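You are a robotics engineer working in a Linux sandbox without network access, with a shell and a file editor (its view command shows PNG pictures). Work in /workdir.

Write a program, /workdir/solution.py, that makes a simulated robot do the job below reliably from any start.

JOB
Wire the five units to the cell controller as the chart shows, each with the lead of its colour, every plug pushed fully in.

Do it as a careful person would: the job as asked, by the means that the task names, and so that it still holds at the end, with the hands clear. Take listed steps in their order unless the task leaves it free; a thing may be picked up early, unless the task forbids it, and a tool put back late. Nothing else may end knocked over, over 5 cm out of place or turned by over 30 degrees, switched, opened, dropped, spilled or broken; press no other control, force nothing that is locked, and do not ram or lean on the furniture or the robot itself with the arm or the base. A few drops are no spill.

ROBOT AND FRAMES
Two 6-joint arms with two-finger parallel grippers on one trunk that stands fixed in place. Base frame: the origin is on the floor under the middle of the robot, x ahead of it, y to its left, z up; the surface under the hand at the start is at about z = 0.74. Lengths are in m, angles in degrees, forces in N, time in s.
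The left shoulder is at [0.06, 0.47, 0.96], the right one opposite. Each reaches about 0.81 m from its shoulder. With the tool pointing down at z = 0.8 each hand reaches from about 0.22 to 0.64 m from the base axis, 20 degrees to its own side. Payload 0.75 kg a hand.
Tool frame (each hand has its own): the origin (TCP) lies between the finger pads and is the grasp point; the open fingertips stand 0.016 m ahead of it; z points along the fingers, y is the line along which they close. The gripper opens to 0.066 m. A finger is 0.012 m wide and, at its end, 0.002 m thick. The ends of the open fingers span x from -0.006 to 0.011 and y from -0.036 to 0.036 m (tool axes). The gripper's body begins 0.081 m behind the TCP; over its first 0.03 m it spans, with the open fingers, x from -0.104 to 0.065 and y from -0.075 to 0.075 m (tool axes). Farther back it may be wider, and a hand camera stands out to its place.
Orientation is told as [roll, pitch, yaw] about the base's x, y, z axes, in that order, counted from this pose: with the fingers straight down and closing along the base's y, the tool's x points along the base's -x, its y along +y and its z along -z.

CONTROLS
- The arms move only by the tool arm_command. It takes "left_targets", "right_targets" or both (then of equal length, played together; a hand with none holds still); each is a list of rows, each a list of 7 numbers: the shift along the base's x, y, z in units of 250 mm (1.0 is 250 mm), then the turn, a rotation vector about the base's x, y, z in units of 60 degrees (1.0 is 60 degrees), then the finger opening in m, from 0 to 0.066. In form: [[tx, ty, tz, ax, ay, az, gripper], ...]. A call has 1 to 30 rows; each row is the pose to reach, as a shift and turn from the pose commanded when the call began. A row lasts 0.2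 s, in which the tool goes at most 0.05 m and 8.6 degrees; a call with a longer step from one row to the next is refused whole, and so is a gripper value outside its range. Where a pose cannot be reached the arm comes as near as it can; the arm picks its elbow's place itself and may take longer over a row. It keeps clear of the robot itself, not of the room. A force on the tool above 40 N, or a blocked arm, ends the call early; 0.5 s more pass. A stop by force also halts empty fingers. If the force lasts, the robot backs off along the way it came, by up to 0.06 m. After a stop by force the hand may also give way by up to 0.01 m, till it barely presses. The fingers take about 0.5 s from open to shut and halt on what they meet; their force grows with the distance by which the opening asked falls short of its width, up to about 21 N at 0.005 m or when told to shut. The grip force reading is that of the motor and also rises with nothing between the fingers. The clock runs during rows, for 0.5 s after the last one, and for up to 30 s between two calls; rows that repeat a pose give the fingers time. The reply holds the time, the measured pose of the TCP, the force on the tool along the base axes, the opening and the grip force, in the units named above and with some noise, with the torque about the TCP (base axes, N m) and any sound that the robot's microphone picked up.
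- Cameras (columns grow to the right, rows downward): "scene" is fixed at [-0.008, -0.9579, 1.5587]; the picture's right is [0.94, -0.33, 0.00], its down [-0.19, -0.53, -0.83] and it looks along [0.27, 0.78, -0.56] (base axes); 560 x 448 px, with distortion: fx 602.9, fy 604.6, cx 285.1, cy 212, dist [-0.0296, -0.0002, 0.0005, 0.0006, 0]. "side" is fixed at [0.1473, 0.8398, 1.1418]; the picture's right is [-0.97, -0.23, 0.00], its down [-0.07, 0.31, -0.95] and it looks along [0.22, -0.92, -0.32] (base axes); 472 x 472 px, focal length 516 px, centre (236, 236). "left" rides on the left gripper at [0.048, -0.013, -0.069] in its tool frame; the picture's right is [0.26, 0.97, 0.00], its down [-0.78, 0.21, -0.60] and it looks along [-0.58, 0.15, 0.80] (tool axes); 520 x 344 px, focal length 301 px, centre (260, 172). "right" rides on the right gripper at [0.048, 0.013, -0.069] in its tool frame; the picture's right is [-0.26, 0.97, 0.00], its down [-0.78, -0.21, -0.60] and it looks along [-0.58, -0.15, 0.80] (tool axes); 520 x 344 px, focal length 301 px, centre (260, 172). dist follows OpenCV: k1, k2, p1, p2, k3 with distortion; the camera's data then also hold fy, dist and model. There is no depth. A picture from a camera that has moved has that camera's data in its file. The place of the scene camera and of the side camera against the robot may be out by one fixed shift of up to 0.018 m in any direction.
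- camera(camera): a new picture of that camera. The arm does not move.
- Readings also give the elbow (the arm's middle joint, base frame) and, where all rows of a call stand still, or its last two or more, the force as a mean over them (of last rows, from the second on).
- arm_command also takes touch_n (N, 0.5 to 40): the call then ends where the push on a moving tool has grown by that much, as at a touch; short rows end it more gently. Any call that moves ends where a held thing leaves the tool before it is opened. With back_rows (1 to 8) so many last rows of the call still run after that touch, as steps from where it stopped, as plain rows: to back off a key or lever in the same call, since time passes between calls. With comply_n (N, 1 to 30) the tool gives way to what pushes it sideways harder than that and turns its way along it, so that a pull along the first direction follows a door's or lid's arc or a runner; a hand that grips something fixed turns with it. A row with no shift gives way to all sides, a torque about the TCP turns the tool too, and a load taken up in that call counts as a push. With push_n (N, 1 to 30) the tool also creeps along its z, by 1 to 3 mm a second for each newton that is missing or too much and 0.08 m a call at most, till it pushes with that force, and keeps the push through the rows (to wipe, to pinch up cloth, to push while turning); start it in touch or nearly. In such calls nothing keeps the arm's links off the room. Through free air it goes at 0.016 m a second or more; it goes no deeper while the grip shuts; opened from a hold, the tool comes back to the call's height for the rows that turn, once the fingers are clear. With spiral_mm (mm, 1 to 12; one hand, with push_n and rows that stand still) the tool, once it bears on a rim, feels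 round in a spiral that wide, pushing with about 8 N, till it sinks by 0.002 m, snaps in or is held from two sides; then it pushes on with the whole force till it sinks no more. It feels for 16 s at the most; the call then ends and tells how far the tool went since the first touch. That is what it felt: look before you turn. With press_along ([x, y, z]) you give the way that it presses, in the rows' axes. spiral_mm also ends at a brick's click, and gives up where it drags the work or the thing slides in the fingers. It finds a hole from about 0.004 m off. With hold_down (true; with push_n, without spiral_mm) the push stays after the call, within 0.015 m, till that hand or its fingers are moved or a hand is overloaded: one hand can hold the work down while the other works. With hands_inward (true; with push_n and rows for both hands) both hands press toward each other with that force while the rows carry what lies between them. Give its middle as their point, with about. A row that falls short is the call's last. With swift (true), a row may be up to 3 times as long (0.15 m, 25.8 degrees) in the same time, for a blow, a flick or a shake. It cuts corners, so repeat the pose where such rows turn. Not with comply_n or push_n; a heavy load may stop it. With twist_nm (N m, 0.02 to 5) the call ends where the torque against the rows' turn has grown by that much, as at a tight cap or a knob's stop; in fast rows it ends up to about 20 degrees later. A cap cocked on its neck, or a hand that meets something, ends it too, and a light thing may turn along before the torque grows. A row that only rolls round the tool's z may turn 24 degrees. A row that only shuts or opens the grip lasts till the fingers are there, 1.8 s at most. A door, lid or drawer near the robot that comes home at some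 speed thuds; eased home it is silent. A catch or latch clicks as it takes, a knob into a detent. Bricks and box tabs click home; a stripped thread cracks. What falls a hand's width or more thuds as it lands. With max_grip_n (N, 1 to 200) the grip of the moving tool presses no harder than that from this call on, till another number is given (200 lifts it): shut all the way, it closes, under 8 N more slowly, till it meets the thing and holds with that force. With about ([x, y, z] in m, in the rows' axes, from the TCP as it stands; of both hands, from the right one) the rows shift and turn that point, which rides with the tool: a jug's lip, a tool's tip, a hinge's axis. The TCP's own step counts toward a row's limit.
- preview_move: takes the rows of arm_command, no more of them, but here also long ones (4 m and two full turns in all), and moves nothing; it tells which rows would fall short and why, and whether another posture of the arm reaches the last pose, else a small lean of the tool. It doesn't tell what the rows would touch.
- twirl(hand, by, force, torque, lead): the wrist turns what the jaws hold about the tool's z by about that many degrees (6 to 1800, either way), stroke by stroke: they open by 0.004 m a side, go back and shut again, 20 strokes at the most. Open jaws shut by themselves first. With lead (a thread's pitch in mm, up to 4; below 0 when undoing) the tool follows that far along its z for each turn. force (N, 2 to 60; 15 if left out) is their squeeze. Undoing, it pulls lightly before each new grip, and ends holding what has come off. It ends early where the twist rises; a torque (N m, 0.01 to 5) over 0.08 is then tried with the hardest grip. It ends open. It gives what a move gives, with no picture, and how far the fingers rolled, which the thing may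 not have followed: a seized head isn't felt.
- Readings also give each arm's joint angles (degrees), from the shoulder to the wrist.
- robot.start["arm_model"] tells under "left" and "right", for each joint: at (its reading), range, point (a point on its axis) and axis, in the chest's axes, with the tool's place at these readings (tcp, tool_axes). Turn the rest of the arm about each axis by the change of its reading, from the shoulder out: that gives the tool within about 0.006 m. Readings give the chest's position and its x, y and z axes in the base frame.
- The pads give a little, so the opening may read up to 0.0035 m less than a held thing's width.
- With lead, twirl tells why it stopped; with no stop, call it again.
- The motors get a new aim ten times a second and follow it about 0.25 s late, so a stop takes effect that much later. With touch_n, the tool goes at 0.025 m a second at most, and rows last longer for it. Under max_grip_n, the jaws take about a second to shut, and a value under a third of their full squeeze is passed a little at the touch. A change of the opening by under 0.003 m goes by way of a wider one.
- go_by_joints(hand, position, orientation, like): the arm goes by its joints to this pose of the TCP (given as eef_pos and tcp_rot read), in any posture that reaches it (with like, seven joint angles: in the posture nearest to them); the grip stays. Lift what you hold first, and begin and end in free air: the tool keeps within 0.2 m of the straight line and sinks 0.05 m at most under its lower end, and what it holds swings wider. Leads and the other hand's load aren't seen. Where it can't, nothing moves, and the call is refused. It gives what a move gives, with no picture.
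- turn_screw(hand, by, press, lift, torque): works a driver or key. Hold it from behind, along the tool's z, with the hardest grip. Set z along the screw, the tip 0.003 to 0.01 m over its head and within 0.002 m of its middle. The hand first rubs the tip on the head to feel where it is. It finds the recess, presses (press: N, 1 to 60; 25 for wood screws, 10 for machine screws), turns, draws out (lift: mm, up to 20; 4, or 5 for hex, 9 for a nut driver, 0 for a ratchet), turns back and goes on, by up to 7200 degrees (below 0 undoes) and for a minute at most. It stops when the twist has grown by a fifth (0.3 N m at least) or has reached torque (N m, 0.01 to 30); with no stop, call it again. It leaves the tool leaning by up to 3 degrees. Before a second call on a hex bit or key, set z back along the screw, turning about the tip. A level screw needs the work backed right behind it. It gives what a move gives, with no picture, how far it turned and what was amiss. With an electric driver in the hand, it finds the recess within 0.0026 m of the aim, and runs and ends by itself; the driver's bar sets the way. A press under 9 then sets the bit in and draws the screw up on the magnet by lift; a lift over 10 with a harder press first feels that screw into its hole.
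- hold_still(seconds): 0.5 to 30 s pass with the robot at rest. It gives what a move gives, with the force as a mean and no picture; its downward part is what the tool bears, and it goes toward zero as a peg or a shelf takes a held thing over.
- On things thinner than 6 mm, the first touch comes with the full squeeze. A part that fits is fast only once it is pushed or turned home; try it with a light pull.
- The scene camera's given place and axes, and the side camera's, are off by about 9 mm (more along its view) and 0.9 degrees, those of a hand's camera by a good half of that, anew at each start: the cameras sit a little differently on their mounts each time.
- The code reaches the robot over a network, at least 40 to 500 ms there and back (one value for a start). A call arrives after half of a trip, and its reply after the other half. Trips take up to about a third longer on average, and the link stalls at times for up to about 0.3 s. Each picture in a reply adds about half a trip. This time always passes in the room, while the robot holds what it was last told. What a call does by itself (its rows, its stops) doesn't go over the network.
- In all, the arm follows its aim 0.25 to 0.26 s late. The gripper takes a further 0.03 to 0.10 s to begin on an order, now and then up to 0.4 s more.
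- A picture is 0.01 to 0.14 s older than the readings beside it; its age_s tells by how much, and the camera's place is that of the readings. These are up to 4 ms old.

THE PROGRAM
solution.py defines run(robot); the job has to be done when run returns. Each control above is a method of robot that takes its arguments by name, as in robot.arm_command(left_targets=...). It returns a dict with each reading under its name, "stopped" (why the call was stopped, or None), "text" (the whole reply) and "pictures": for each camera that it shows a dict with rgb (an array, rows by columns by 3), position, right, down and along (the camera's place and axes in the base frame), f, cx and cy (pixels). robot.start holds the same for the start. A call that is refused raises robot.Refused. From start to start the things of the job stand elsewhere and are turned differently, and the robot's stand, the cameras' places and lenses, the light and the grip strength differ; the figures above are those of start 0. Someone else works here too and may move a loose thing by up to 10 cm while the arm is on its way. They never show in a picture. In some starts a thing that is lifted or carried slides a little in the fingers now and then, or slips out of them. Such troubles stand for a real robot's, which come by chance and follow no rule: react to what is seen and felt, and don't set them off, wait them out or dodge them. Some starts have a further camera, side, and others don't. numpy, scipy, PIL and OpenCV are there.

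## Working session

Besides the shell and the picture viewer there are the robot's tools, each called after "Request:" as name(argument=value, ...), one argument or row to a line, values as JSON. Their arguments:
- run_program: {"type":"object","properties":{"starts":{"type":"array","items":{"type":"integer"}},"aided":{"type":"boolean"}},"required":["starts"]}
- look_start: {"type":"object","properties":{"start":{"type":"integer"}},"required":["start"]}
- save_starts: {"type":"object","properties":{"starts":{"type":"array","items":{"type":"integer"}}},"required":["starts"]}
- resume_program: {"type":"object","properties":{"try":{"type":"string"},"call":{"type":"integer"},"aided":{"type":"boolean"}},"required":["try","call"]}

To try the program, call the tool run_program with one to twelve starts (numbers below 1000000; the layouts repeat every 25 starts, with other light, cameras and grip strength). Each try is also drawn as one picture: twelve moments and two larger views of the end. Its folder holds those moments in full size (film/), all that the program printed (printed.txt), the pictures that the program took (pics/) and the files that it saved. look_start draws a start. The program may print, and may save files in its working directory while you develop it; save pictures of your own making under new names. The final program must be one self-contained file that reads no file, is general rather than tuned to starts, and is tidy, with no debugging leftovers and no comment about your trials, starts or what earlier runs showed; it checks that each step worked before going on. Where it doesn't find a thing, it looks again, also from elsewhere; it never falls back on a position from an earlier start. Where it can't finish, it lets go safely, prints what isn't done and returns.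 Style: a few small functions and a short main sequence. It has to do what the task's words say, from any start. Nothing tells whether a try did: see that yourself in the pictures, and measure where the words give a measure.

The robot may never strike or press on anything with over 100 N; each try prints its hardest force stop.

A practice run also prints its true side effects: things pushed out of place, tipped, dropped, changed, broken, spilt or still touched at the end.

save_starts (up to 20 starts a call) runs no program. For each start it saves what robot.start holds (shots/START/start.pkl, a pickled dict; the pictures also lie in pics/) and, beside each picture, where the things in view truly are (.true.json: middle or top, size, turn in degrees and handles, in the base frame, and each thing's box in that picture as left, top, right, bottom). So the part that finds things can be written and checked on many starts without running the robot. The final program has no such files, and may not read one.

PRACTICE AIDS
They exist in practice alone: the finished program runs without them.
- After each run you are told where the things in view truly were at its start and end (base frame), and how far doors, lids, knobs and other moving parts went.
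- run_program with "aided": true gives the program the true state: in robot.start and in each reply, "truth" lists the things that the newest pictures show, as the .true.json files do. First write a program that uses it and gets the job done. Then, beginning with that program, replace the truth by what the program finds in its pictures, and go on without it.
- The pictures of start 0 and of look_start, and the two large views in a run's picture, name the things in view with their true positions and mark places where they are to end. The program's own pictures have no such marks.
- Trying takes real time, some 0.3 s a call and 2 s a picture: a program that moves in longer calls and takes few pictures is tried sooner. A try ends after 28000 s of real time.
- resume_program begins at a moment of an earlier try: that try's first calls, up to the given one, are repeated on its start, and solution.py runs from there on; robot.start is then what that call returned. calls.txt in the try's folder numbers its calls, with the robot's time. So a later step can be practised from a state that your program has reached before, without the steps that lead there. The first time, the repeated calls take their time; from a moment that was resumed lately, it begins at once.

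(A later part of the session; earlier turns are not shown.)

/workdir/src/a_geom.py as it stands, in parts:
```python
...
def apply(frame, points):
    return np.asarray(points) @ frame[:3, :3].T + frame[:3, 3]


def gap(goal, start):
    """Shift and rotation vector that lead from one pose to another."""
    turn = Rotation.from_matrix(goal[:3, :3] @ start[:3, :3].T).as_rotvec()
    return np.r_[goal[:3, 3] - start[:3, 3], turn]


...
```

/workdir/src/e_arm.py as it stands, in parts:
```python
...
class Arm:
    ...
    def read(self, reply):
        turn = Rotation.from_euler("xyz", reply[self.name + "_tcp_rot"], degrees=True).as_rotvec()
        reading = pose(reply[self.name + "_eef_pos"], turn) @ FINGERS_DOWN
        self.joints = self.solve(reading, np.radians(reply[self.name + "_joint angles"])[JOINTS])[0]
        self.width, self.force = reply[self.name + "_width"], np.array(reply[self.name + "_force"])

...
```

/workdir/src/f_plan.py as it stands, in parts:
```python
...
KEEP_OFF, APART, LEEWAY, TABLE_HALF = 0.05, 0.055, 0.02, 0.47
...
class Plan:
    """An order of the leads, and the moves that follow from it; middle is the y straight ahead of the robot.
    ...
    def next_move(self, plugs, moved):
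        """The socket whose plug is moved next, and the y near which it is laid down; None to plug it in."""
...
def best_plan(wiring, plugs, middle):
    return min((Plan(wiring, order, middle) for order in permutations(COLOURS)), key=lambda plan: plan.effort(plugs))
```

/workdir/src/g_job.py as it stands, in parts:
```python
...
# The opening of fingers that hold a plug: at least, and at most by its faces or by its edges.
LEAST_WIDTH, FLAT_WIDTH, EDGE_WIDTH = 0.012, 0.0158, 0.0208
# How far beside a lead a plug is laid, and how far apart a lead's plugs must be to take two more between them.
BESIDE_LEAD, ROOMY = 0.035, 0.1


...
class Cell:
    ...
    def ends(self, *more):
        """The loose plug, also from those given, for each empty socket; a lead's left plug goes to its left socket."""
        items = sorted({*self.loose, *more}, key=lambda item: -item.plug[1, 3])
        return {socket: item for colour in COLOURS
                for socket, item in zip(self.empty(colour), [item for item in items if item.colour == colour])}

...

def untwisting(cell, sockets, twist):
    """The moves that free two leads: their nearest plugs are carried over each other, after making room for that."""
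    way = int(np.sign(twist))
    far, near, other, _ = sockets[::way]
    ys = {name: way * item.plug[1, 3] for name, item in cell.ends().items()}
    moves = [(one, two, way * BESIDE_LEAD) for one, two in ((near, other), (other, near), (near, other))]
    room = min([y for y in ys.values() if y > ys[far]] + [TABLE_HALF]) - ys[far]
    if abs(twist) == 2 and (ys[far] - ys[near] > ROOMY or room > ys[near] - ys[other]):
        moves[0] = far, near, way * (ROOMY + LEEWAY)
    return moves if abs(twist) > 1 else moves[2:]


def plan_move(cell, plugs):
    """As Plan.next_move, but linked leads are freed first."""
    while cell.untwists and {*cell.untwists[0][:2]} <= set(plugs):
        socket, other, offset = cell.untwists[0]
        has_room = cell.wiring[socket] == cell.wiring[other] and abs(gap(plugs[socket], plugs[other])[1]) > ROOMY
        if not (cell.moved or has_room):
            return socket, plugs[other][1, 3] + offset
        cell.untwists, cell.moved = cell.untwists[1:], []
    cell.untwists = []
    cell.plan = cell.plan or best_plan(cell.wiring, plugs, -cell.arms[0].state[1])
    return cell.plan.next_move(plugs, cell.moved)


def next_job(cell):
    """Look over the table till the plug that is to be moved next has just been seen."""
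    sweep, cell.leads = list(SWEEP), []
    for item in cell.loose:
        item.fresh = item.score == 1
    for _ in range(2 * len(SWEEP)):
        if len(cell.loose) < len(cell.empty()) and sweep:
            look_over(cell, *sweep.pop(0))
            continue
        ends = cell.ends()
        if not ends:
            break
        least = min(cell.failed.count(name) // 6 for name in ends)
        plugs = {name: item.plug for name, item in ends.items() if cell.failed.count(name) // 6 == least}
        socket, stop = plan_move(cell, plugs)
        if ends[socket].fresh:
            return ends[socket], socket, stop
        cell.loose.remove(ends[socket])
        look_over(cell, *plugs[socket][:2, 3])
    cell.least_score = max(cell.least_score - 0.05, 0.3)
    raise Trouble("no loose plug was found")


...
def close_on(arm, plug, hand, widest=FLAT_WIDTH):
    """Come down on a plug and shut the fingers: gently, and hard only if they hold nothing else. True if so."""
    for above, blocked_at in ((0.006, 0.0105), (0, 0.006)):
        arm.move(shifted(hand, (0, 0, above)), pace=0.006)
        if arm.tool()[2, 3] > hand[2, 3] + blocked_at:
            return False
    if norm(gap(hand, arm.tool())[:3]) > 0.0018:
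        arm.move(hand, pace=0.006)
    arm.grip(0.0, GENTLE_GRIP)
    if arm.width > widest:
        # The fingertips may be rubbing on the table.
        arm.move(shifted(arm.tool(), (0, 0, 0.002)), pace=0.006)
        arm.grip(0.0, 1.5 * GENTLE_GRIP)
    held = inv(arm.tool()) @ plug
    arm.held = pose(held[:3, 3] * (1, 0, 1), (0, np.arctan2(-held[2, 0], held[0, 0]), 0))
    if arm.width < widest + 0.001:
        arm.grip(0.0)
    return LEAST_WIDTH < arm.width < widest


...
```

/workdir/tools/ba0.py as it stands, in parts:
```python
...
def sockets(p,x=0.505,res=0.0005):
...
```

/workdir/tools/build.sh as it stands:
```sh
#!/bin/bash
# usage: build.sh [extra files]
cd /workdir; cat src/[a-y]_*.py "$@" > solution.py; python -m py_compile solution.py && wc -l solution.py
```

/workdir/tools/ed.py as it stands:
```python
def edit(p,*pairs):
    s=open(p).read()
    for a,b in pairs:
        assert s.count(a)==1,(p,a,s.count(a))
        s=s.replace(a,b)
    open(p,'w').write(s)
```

View /workdir/view/a.png

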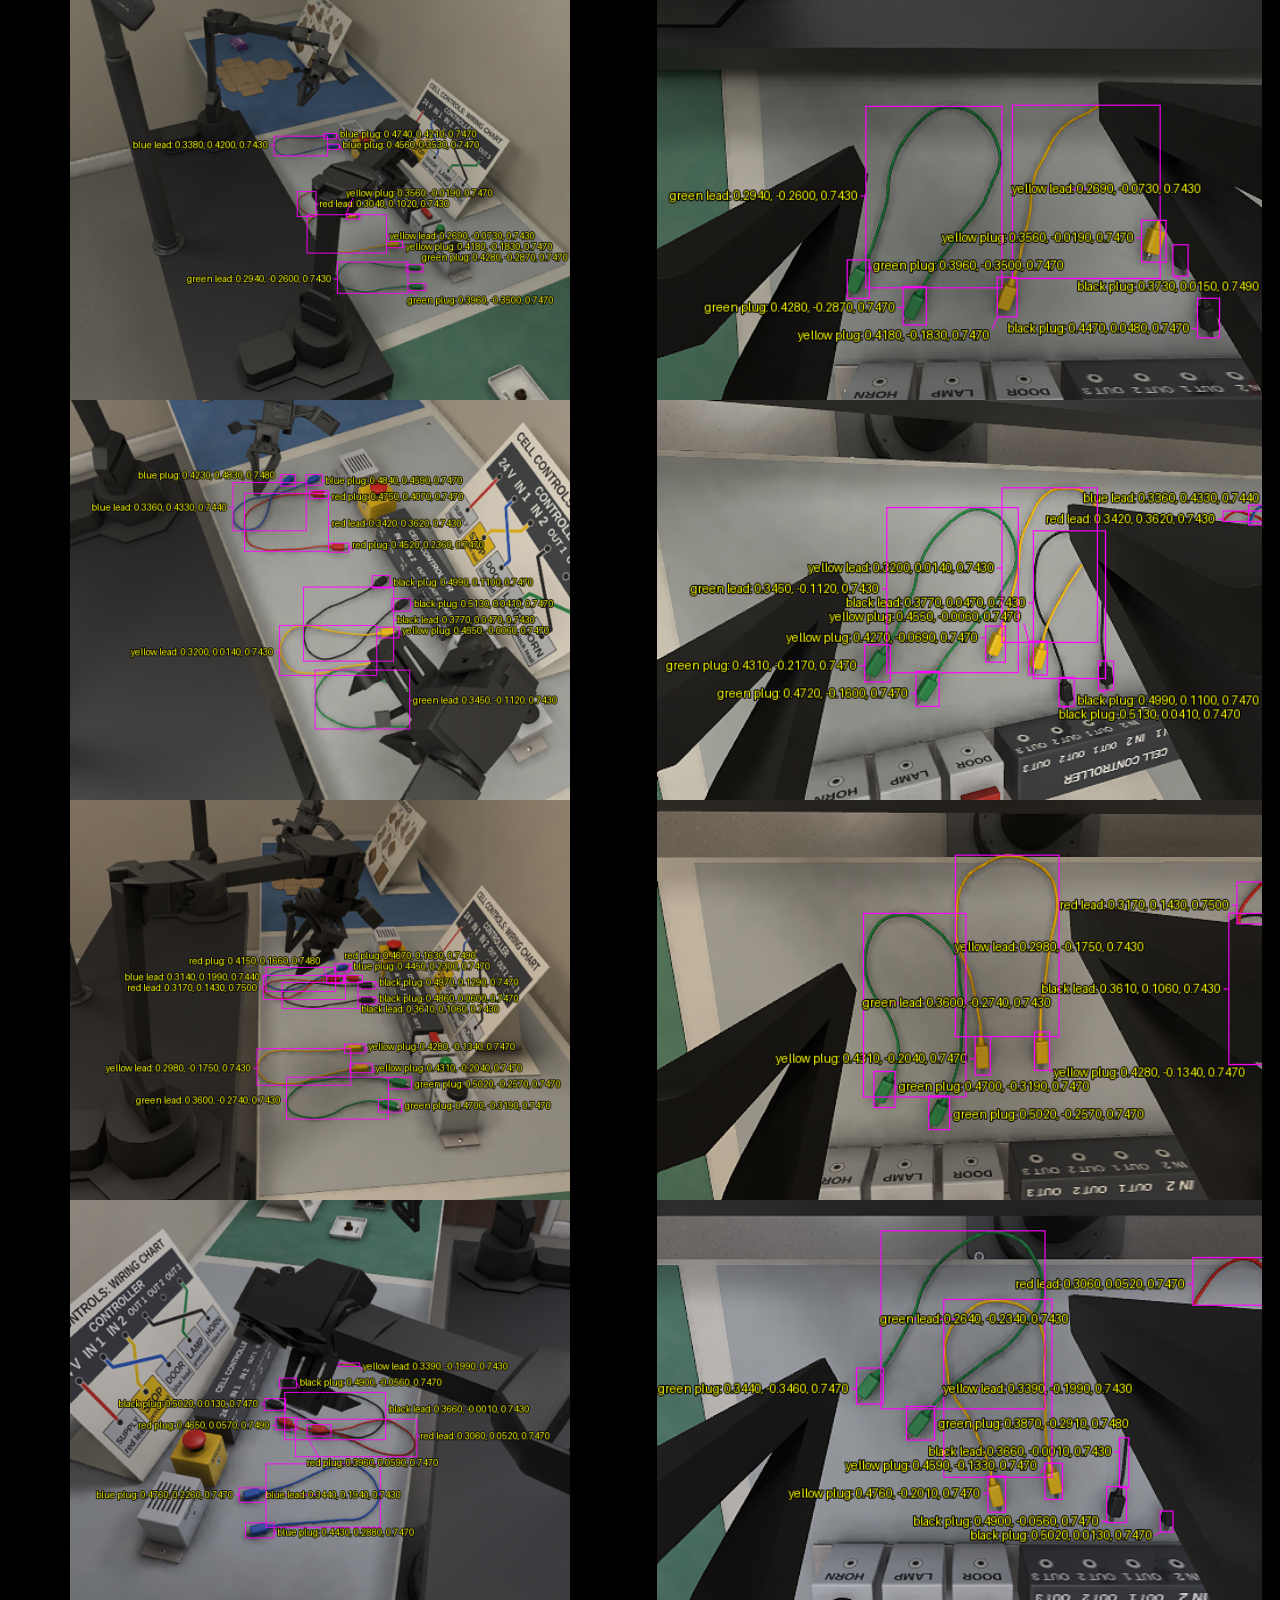

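```bash
cd /workdir; cat > /tmp/e3.py <<'E'
exec(open('tools/ed.py').read())
s=open('src/g_job.py').read()
a=s.index('def untwisting('); b=s.index('def next_job(')
s=s[:a]+'''def untwisting(cell, sockets, twist):
    """The moves that free two leads: their nearest plugs are carried over each other, after making room for that."""
    way = int(np.sign(twist))
    far, near, other, _ = sockets[::way]
    ys, tails = ({name: way * apply(item.plug, (x, 0, 0))[1] for name, item in cell.ends().items()} for x in (0, -0.1))
    near_over, other_over = (near, other, way * BESIDE_LEAD), (other, near, way * BESIDE_LEAD)
    if abs(twist) == 1:
        return [(far, near, way * (ys[other] - ys[near] + 2.5 * BESIDE_LEAD)), near_over]
    hemmed_in = any(ys[far] < ys[name] and max(ys[name], tails[name]) < ys[far] + 0.08 for name in ys)
    return [near_over if hemmed_in or abs(twist) > 2 else (far, near, way * 3.5 * BESIDE_LEAD), other_over, near_over]


def plan_move(cell, plugs):
    """As Plan.next_move, but linked leads are freed first."""
    while cell.untwists and {*cell.untwists[0][:2]} <= set(plugs):
        socket, other, offset = cell.untwists[0]
        apart = abs(gap(plugs[socket], plugs[other])[1])
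        has_room = cell.wiring[socket] == cell.wiring[other] and apart > abs(offset) - LEEWAY
        if not (cell.moved or has_room):
            return socket, plugs[other][1, 3] + offset
        cell.untwists, cell.moved = cell.untwists[1:], []
    cell.untwists = []
    cell.plan = cell.plan or best_plan(cell.wiring, plugs, -cell.arms[0].state[1])
    return cell.plan.next_move(plugs, cell.moved)


'''+s[b:]
open('src/g_job.py','w').write(s)
edit('src/g_job.py',
('''0.012, 0.0158, 0.0208
# How far beside a lead a plug is laid, and how far apart a lead's plugs must be to take two more between them.
BESIDE_LEAD, ROOMY = 0.035, 0.1
''','''0.012, 0.0156, 0.0214
BESIDE_LEAD = 0.035
'''),
('if arm.width < widest + 0.001:','if arm.width < widest:'))
E
python /tmp/e3.py; tools/build.sh dev/log.py; awk 'length>120{print FILENAME": "FNR}' src/*.py; cat src/a_geom.py | sed -n 30,130p; cat src/b_view.py src/d_chart.py
```

```text
1910 solution.py
BOX_FOOT, BOX_TOP, BOX_FRONT, BOX_BACK = 0.0054, 0.0731, 0.0012, 0.0698
SOCKET_HEIGHT, HOLE_RADIUS, RING_RADIUS = 0.0417, 0.0033, 0.0074

# A plug, in its own frame: x points along the pin.
PLUG_HALF, PLUG_ROUNDING = 0.0075, 0.0033
PIN_TIP, PLUG_FRONT, PLUG_REAR, BOOT_END = 0.024, 0.014, -0.0151, -0.024
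PIN_LENGTH = PIN_TIP - PLUG_FRONT
# The sheen on its rim makes a black plug look this much smaller.
BLACK_SIZE = np.diag([0.985, 0.97, 0.97, 1])

# A finger's outline from the hand camera, in the tool frame and from its pad outward.
FINGER = np.array([[17.9, 21.2, -30], [8.4, 1.85, 16], [7.5, 0, 16],
                   [-1.3, -0.1, 15.8], [-21.9, 5.6, -40]]) * MM

COLOURS = {"red": (1, -0.8, -0.2), "yellow": (0.3, 0.7, -1), "green": (-0.9, 1, -0.1),
           "blue": (-0.2, -0.8, 1), "black": (-1 / 3, -1 / 3, -1 / 3)}
HUES = {"red": 0, "yellow": 45, "green": 140, "blue": 220}


class Trouble(Exception):
    """A step did not work."""


# A fit to a picture that shows nothing of its model ends in one of the other errors.
FAULTS = (Trouble, ValueError, LookupError, cv2.error)


# ---------------------------------------------------------------- geometry

def pose(place=(0, 0, 0), turn=(0, 0, 0)):
    """The 4 x 4 pose with this place and this rotation vector."""
    matrix = np.eye(4)
    matrix[:3, :3] = cv2.Rodrigues(np.array(turn, float))[0]
    matrix[:3, 3] = place
    return matrix


def flat_pose(x, y, z, yaw):
    return pose((x, y, z), (0, 0, yaw))


def yaw_of(frame):
    return np.arctan2(frame[1, 0], frame[0, 0])


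def apply(frame, points):
    return np.asarray(points) @ frame[:3, :3].T + frame[:3, 3]


def gap(goal, start):
    """Shift and rotation vector that lead from one pose to another."""
    turn = Rotation.from_matrix(goal[:3, :3] @ start[:3, :3].T).as_rotvec()
    return np.r_[goal[:3, 3] - start[:3, 3], turn]


def shifted(frame, step):
    """The pose moved by a shift and turned about its own origin, along the outer axes."""
    moved = pose(frame[:3, 3] + step[:3], step[3:] if len(step) > 3 else (0, 0, 0))
    moved[:3, :3] = moved[:3, :3] @ frame[:3, :3]
    return moved


def circle(x, radius, count=16):
    angles = np.linspace(0, 2 * np.pi, count, endpoint=False)
    return np.c_[np.full(count, x), radius * np.cos(angles), radius * np.sin(angles)]


def line_marks(start, end, count):
    """Points along a line, each with the line's direction."""
    start, end = np.array(start), np.array(end)
    points = start + np.linspace(0.1, 0.9, count)[:, None] * (end - start)
    return np.c_[points, np.tile((end - start) / norm(end - start), (count, 1))]


def block(xs, ys, zs):
    return np.stack(np.meshgrid(xs, ys, zs, indexing="ij"), -1).reshape(-1, 3)


def plug_parts():
    """Points on the rounded body and on the boot of a plug."""
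    ball = np.vstack([circle(np.sin(a), np.cos(a), 12) for a in np.linspace(-1.5, 1.5, 9) + 0.02])
    core = np.where(ball > 0, (PLUG_FRONT, PLUG_HALF, PLUG_HALF), (PLUG_REAR, -PLUG_HALF, -PLUG_HALF))
    body = core + PLUG_ROUNDING * (ball - np.where(ball > 0, 1, -1))
    return body, np.vstack([circle(PLUG_REAR, 0.0044), circle(BOOT_END, 0.0029)])


PLUG_PARTS = plug_parts()
PLUG_AND_TAIL = np.vstack([PLUG_PARTS[0], block(np.arange(-0.06, -0.02, 0.004), [0], [0])])
ON_TOP = block(np.linspace(-0.012, 0.011, 12), np.linspace(-0.005, 0.005, 6), [PLUG_HALF])
BESIDE = block(np.linspace(-0.015, -0.003, 7), [-0.0095, 0.0095], np.linspace(-0.006, 0.002, 5))
FAR_DOUBT = (0.004, 0.004, 0.0005, DEG, DEG, 8 * DEG)
LYING_DOUBT = (0.002, 0.002, 0.0005, DEG, DEG, 3 * DEG)
TILTED_DOUBT = (0.002, 0.002, 0.0012, 8 * DEG, 5 * DEG, 4 * DEG)
HELD_DOUBT = (0.0015, 0.0007, 0.0015, 1.5 * DEG, 3 * DEG, 1.5 * DEG)
SEATED_DOUBT = (0.005, 0.0005, 0.0005, 10 * DEG, 2 * DEG, 2 * DEG)


# ---------------------------------------------------------------- pictures

class View:
    """A hand camera's picture, with the camera's pose in the bench frame."""

    def __init__(self, picture, white):
        self.rgb = (picture["rgb"] / white).astype(np.float32)
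        self.hue, saturation, self.bright = cv2.split(
            cv2.cvtColor(cv2.GaussianBlur(self.rgb, (0, 0), 0.8), cv2.COLOR_RGB2HSV))
        self.tint = saturation * self.bright / (self.bright + 0.1)
        self.focal = picture["f"]
        self.centre = np.array([picture["cx"], picture["cy"]]) - 0.5
        self.clear = np.ones(self.rgb.shape[:2], np.float32)
        self.camera = np.eye(4)
        self.seen = []

    def pixels(self, points, frame=None):
        """Where points show; frame leads from their frame to the camera's."""
        local = apply(inv(self.camera) if frame is None else frame, points)
        return local[..., :2] / np.maximum(local[..., 2:], 0.005) * self.focal + self.centre

    def matrix(self):
        """The 3 x 4 matrix that projects points of the bench frame."""
        return np.c_[np.diag([self.focal, self.focal, 1])[:, :2], np.r_[self.centre, 1]] @ inv(self.camera)[:3]

    def normals(self, marks, frame):
        points, along = marks[:, :3], marks[:, 3:]
        step = self.pixels(points + 1e-4 * along, frame) - self.pixels(points, frame)
        return step[:, ::-1] * (1, -1) / (norm(step, axis=1)[:, None] + 1e-9)

    def tone(self, colour):
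        """An image that is high on a lead of this colour, evened out for shade."""
        return self.rgb @ np.float32(COLOURS[colour]) / (cv2.blur(self.bright, (31, 31)) + 0.15)

    @lru_cache(maxsize=10)
    def likeness(self, colour):
        """How much each pixel looks like a lead of this colour, from 0 to 1."""
        size = int(0.04 * self.focal / max(self.camera[2, 3], 0.09))
        if colour == "black":
            around = cv2.morphologyEx(self.bright, cv2.MORPH_CLOSE, np.ones((size, size), np.uint8))
            return ramp(self.bright / (around + 0.02), 0.72, 0.52) * ramp(self.tint, 0.3, 0.2)
        chroma = self.tint * (self.bright + 0.1) * (abs((self.hue - HUES[colour] + 180) % 360 - 180) < 26)
        peak = cv2.dilate(chroma, np.ones((size // 4, size // 4), np.uint8))
        return ramp(chroma / (peak + 0.01), 0.3, 0.55) * ramp(self.tint, 0.12, 0.22)

    def others(self, colour, among=COLOURS):
        """How much each pixel looks like a lead of another colour."""
        images = [self.likeness(name) for name in among if name != colour]
        return np.max(images, 0) * (ramp(self.tint, 0.22, 0.3) if colour == "black" else 1)

    @lru_cache(maxsize=2)
    def covered(self, colour):
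        """Where other coloured leads show, also where their colour blends with this one."""
        own, others, patch = self.likeness(colour), self.others(colour, HUES), np.ones((7, 7))
        blend = cv2.morphologyEx(np.maximum(own, others), cv2.MORPH_CLOSE, patch) - own
        return np.maximum(others, np.minimum(blend, cv2.dilate(others, patch, iterations=2)))


def camera_pose(picture):
    axes = np.transpose([picture[key] for key in ("right", "down", "along")])
    return pose(picture["position"], Rotation.from_matrix(axes).as_rotvec())


def ramp(values, low, high):
    return np.clip((values - low) / (high - low), 0, 1)


def sample(image, pixels):
    """Values of an image at pixels; zero outside it."""
    grid = np.clip(pixels, -1e4, 1e4).astype(np.float32).reshape(len(pixels), -1, 2)
    values = cv2.remap(image, grid, None, cv2.INTER_LINEAR)
    return values.reshape(pixels.shape[:-1] + image.shape[2:])


def paint(image, pixels, value, margin=0):
    """Fill the convex hull of these pixels."""
    hull = cv2.convexHull(np.round(np.clip(pixels, -3000, 3000) * 8).astype(np.int32))
    cv2.fillConvexPoly(image, hull, value, shift=3)
    if margin:
        cv2.polylines(image, [hull], True, value, 2 * margin, shift=3)


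def edge_offsets(view, image, pixels, normals, reach, falling):
    """Distance along each normal to the strongest edge, and how far to trust it."""
    steps = np.arange(-reach - 1.5, reach + 1.6, 0.5)
    line = pixels[:, None] + normals[:, None] * steps[:, None]
    slope = gaussian_filter1d(sample(image, line), 1.5, axis=1, order=1)
    strength = -slope if falling else norm(slope, axis=2)
    strength = strength * (sample(view.clear, line) > 0.99)
    before, top, after = strength[:, :-2], strength[:, 1:-1], strength[:, 2:]
    peaks = top * (top >= before) * (top >= after) * (np.minimum(before, after) > 0)
    best = (peaks * (1 - 0.4 * (steps[1:-1] / (reach + 0.5)) ** 2)).argmax(1)
    before, top, after = (values[np.arange(len(best)), best] for values in (before, peaks, after))
    offsets = steps[best + 1] + 0.25 * (before - after) / np.minimum(before - 2 * top + after, -1e-6)
    return np.where(top > 0, offsets, 0), ramp(top, 0.008, 0.028)


def refine(view, frame_of, state, prior, cover, matches):
    """Robust least squares: move the state till model points lie on what was matched to them.

    matches holds the points, and for each a direction in the picture, the matched
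    distance along it, a weight and the miss (pixels) beyond which it counts little.
    """
    points, normals, distances, weights, scale = matches

    def misses(x):
        return (view.pixels(points, frame_of(x)) * normals).sum(1) - distances

    miss, stiffness = misses(state), inv(cover)
    slopes = np.array([misses(state + 1e-6 * d) - miss for d in np.eye(len(state))]).T / 1e-6
    step = np.zeros(len(state))
    for widen in (4, 2, 1, 1):
        trust = weights / (1 + ((miss + slopes @ step) / (scale * widen)) ** 2) ** 2
        known = stiffness + slopes.T @ (slopes * trust[:, None])
        step = -np.linalg.solve(known, slopes.T @ (trust * miss) + stiffness @ (state - prior))
    return state + step, inv(known), trust


def fit_edges(view, image, outline, frame_of, state, prior, cover, reaches):
    """Fit a model's outline to a picture's edges; gives state, covariance and each point's fit."""
    for reach in reaches:
        frame = frame_of(state)
        points, normals, weights = outline(frame)
        pixels = view.pixels(points, frame)
        offsets, found = edge_offsets(view, image, pixels, normals, reach, image.ndim == 2)
        distances = (pixels * normals).sum(1) + offsets
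        matches = (points, normals, distances, weights * found, 0.4 + reach / 3)
        state, left, trust = refine(view, frame_of, state, prior, cover, matches)
    return state, left, np.sqrt(trust / weights)[sample(view.clear, pixels) > 0.99]


def best_guess(score, state, spread, rounds=5, count=300):
    """Random search around a state, narrowing in on the highest score."""
    random = np.random.default_rng(0)
    state, spread = np.array(state, float), np.array(spread, float)
    for _ in range(rounds):
        tries = np.vstack([state, state + spread * random.uniform(-1, 1, (count, len(state)))])
        scores = [score(x) for x in tries]
        state, spread = tries[np.argmax(scores)], spread / 2
    return state, max(scores)


def contrast(view, image, points, outward, frame, step):
    """How much higher the image is just inside an outline than just outside it."""
    sides = view.pixels(points, frame) + step * outward * np.array([-1, 1])[:, None, None]
    inside, outside = sample(image, sides)
    return (np.clip(inside - outside, -0.5, 0.5) * sample(view.clear, sides).min(0)).mean()


# ---------------------------------------------------------------- fingers

def finger_points(opening):
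    return [(FINGER + (0, opening / 2, 0)) * (1, side, 1) for side in (1, -1)]


def fit_mount(view, mount, opening):
    """Correct the camera's pose on the hand by the outline of the open fingers."""
    marks = []
    for points, order in zip(finger_points(opening), (-1, 1)):
        for index, count in ((0, 16), (2, 6), (3, 16)):
            marks.append(line_marks(*points[index:index + 2][::order], count))
    marks = np.vstack(marks)
    dark = -np.log(view.rgb.mean(2) + 0.15)
    blurred = cv2.GaussianBlur(dark, (0, 0), 2.5)
    outward = view.normals(marks, inv(mount))

    def frame_of(x):
        return inv(shifted(mount, x))

    shift = best_guess(lambda x: contrast(view, blurred, marks[:, :3], outward, frame_of(x), 5),
                       np.zeros(3), [0.016] * 3, count=1000)[0]
    state, _, fit = fit_edges(
        view, -view.rgb.mean(2), lambda frame: (marks[:, :3], view.normals(marks, frame), 1.0), frame_of,
        np.r_[shift, 0, 0, 0], np.zeros(6), np.diag([0.008] * 3 + [0.3 * DEG] * 3) ** 2, (6, 4, 2, 2))
    return shifted(mount, state), fit.mean()


def hide_fingers(view, mount, opening):
    for points, side in zip(finger_points(opening), (1, -1)):
        root = np.array([[0.024, 0.010, -0.045], [0.03, 0.05, -0.045], [-0.03, 0.008, -0.06], [-0.03, 0.05, -0.06]])
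        root = (root + (0, opening / 2, 0)) * (1, side, 1)
        paint(view.clear, view.pixels(points, inv(mount)), 0, 2)
        paint(view.clear, view.pixels(np.vstack([points[[0, 4]], root]), inv(mount)), 0, 2)


# ---------------------------------------------------------------- equipment

def socket_place(name):
    return np.array([0, SOCKETS[name], SOCKET_HEIGHT])


def equipment_marks(sockets, eye):
    """Points on the rings of these sockets and on the boxes' edges, with weights."""
    marks, weights = [], []
    for name in sockets:
        for x, radius in ((-0.0003, HOLE_RADIUS), (0, RING_RADIUS)):
            ring = circle(x, radius)
            marks.append(np.c_[ring + socket_place(name), np.cross((1, 0, 0), ring) / radius])
            weights += [1.0 if radius == HOLE_RADIUS or name in ON_DARK else 0.2] * len(ring)
    for middle, half in BOXES:
        left, right, count = middle + half, middle - half, int(half / 0.005)
        lines = [((x, left, BOX_TOP), (x, right, BOX_TOP), count) for x in (BOX_FRONT, BOX_BACK)]
        lines += [((BOX_FRONT, y, BOX_FOOT), (BOX_FRONT, y, BOX_TOP), 6) for y in (left, right)]
        lines += [((BOX_FRONT, y, BOX_TOP), (BOX_BACK, y, BOX_TOP), 6) for y in (left, right)]
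        marks += [line_marks(*line) for line in lines]
    marks = np.vstack(marks)
    weights = np.r_[weights, np.full(len(marks) - len(weights), 0.3)]
    shown = (marks[:, 0] < 0.005) | (eye[2] > BOX_TOP + 0.03)
    return marks[shown], weights[shown]


def socket_pattern(view, name, cell, half):
    """A socket's dark hole and bright ring on a grid, blurred as in this picture; and the disc that counts."""
    radius = np.hypot(*np.mgrid[-2 * half:2 * half + 1, -2 * half:2 * half + 1]) * cell
    edges = np.repeat([HOLE_RADIUS, RING_RADIUS], 2) + np.tile([-0.0003, 0.0003], 2)
    pattern = np.float32(np.interp(radius, edges, [0, 1, 1, 0.15 if name in ON_DARK else 0.7]))
    steps = view.pixels(socket_place(name) + cell * np.eye(3)[1:]) - view.pixels(socket_place(name))
    blur = 0.7 / np.maximum(norm(steps, axis=1), 0.09)
    pattern = cv2.GaussianBlur(pattern, (0, 0), sigmaX=blur[1], sigmaY=blur[0])[half:-half, half:-half]
    disc = np.float32(radius[half:-half, half:-half] < 0.0068)
    return (pattern - pattern[disc > 0].mean()) * disc, disc


def find_socket(view, name, reach):
    """The pixel of a socket's middle, looked for within reach (m) of its expected place."""
    cell, half = 0.0005, 14
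    steps = np.arange(-half - int(reach / cell), half + int(reach / cell) + 1) * cell
    pixels = view.pixels(socket_place(name) + block([0], steps, steps)).reshape(len(steps), -1, 2)
    pattern, disc = socket_pattern(view, name, cell, half)
    patch = sample(view.rgb.min(2), pixels)
    total, squares, clear = (cv2.matchTemplate(image, disc, cv2.TM_CCORR) for image in
                             (patch, patch ** 2, sample(view.clear, pixels)))
    spread = np.sqrt(np.maximum(squares - total ** 2 / disc.sum(), 0.05 ** 2 * disc.sum()))
    match = cv2.matchTemplate(patch, pattern, cv2.TM_CCORR) / spread / norm(pattern)
    match *= clear > 0.93 * disc.sum()
    row, column = np.unravel_index(match.argmax(), match.shape)
    return pixels[row + half, column + half] if match.max() > 0.84 else None


def guess_bench(view):
    """Rough x, y and yaw of the equipment in the frame of the view's camera pose."""
    dark, yellow = ramp(view.bright, 0.62, 0.42) * ramp(view.tint, 0.3, 0.2), view.likeness("yellow")
    maps = np.dstack([dark, yellow, 1 - np.maximum(dark, yellow)]) - 0.5
    maps = cv2.GaussianBlur(maps * view.clear[..., None], (0, 0), 2)
    ys = np.arange(-0.38, 0.37, 0.01)
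    top = block([0.01, 0.03, 0.055], ys, [BOX_TOP])
    points = np.vstack([top, block([0], ys, [0.015, 0.028]), block([-0.012, 0.13], ys, [0])])
    kind = np.where(abs(points[:, 1]) < 0.15, 0, np.where(abs(points[:, 1] - UNITS["STOP"]) < 0.033, 1, 2))
    kind[points[:, 2] == 0] = 2
    wanted = np.eye(3)[kind] * (1, 3, 0.5)

    def score(x):
        return (sample(maps, view.pixels(apply(flat_pose(x[0], x[1], 0, x[2]), points))) * wanted).sum()

    return best_guess(score, np.zeros(3), (0.09, 0.16, 7 * DEG), count=1500)[0]


def fit_equipment(view, camera_of, state, cover, sockets):
    """Update an arm's calibration by the sockets and boxes in its picture."""
    def frame_of(x):
        return inv(camera_of(x))

    prior, view.camera = state, camera_of(state)
    tries = np.random.default_rng(0).multivariate_normal(state, cover, 30)
    frames = [view.camera @ frame_of(x) for x in tries]
    found, sure = {}, []
    for name in sockets:
        place = socket_place(name)
        doubt = np.std([apply(frame, place) for frame in frames], 0).max()
        pixel = find_socket(view, name, np.clip(4 * doubt, 0.008, 0.02))
        if pixel is not None:
            found[name] = pixel
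        elif doubt < 0.0012:
            sure.append(name)
    view.seen = list(found)
    if found:
        points = np.repeat([socket_place(name) for name in found], 2, 0)
        matches = (points, np.tile(np.eye(2), (len(found), 1)), np.ravel(list(found.values())), 1.0, 8)
        for _ in range(3):
            state = refine(view, frame_of, state, prior, cover, matches)[0]
    if found or sure or view.camera[2, 3] > 0.2:
        marks, weights = equipment_marks(view.seen + sure, view.camera[:3, 3])
        state, cover, _ = fit_edges(
            view, view.rgb, lambda frame: (marks[:, :3], view.normals(marks, frame), weights),
            frame_of, state, prior, cover, (4, 3, 2, 2))
    view.camera = camera_of(state)
    return state, cover


# ---------------------------------------------------------------- chart

# The sheet leans back; on it, y runs to the left of its middle and z up from its lower edge.
CHART_LEAN = 25 * DEG
BAND_HALF, BAND_FOOT, BAND_TOP = 0.193, 0.188, 0.258
UNIT_COLUMNS = dict(zip(UNITS, np.linspace(0.158, -0.158, len(UNITS))))
PORT_COLUMNS = dict(zip(PORTS, np.linspace(0.157, -0.157, len(PORTS))))
LINE_HEIGHTS = (0.121, 0.128, 0.178, 0.182)


def find_chart(view):
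    """The sheet's pose, by its dark band and its yellow field."""
    def sheet_at(x):
        return flat_pose(x[0], x[1], 0, x[2]) @ pose(turn=(0, CHART_LEAN, 0))

    dark, yellow = ramp(view.bright, 0.75, 0.5) * ramp(view.tint, 0.3, 0.2), view.likeness("yellow")
    maps = np.dstack([dark, yellow, 1 - np.maximum(dark, yellow)]) - 0.5
    maps = cv2.GaussianBlur(maps * view.clear[..., None], (0, 0), 2)
    points = block([0], np.linspace(-0.203, 0.203, 30), [0.065, 0.09, 0.108, 0.135, 0.178, 0.195, 0.21, 0.25, 0.265])
    band = (abs(points[:, 1]) < BAND_HALF) & (points[:, 2] > BAND_FOOT) & (points[:, 2] < BAND_TOP)
    field = (abs(points[:, 1] - UNIT_COLUMNS["STOP"]) < 0.035) & (points[:, 2] < 0.115)
    wanted = np.c_[band, 3 * field, ~band & ~field]
    guess = sheet_at(best_guess(lambda x: (sample(maps, view.pixels(apply(sheet_at(x), points))) * wanted).sum(),
                                (0.125, 0, 0), (0.09, 0.28, 16 * DEG), count=2000)[0])
    corners = block([0], [BAND_HALF, -BAND_HALF], [BAND_FOOT, BAND_TOP])[[0, 1, 3, 2, 0]]
    marks = np.vstack([line_marks(*corners[k:k + 2], count) for k, count in enumerate((12, 24, 12, 24))])
    state = fit_edges(
        view, -view.bright, lambda frame: (marks[:, :3], view.normals(marks, frame), 1.0),
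        lambda x: inv(view.camera) @ guess @ pose(x[:3], x[3:]), np.zeros(6), np.zeros(6),
        np.diag([0.01, 0.01, 0.006, 2 * DEG, 2 * DEG, 4 * DEG]) ** 2, (6, 4, 2, 2))[0]
    return guess @ pose(state[:3], state[3:])


def drawn_line(view, sheet, unit, port):
    """How plainly the chart joins a unit to a port, and the colour along that way against the paper's."""
    heights = np.linspace(LINE_HEIGHTS[0], LINE_HEIGHTS[-1], 40)
    ys = np.interp(heights, LINE_HEIGHTS, np.repeat([UNIT_COLUMNS[unit], PORT_COLUMNS[port]], 2))
    around = block([0], *[np.linspace(-0.003, 0.003, 3)] * 2)
    pixels = view.pixels(apply(sheet, np.c_[0 * ys, ys, heights][:, None] + around))
    paper = sample(view.rgb, view.pixels(apply(sheet, block([0], np.linspace(-0.18, 0.18, 20), heights[::4]))))
    ink = sample(view.rgb, pixels) / np.percentile(paper, 70, axis=0)
    strength = (1 - ink.min(2)) * (sample(view.clear, pixels) > 0.99)
    return np.percentile(strength.max(1), 15), np.median(ink[np.arange(len(ink)), strength.argmax(1)], 0)


def chart_wiring(view, sheet):
    """The colour of the lead for each socket that the chart uses; None unless all lines are plain."""
    ports, inks = [], []
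    for unit in UNITS:
        lines = {port: drawn_line(view, sheet, unit, port) for port in PORTS}
        port, second = sorted(lines, key=lambda name: -lines[name][0])[:2]
        if lines[port][0] < 0.15 + max(lines[second][0], 0.1) or port in ports:
            return None
        ports.append(port)
        inks.append(lines[port][1])
    colours = max(permutations(COLOURS), key=lambda names: np.vdot(inks, [COLOURS[name] for name in names]))
    return dict(zip([*UNITS, *ports], 2 * colours))
```

```bash
cd /workdir; mkdir -p old/v28; cp src/*.py old/v28/; df -h /workdir | tail -1
```

```text
/dev/vda        252G  2.1G   80G   3% /
```

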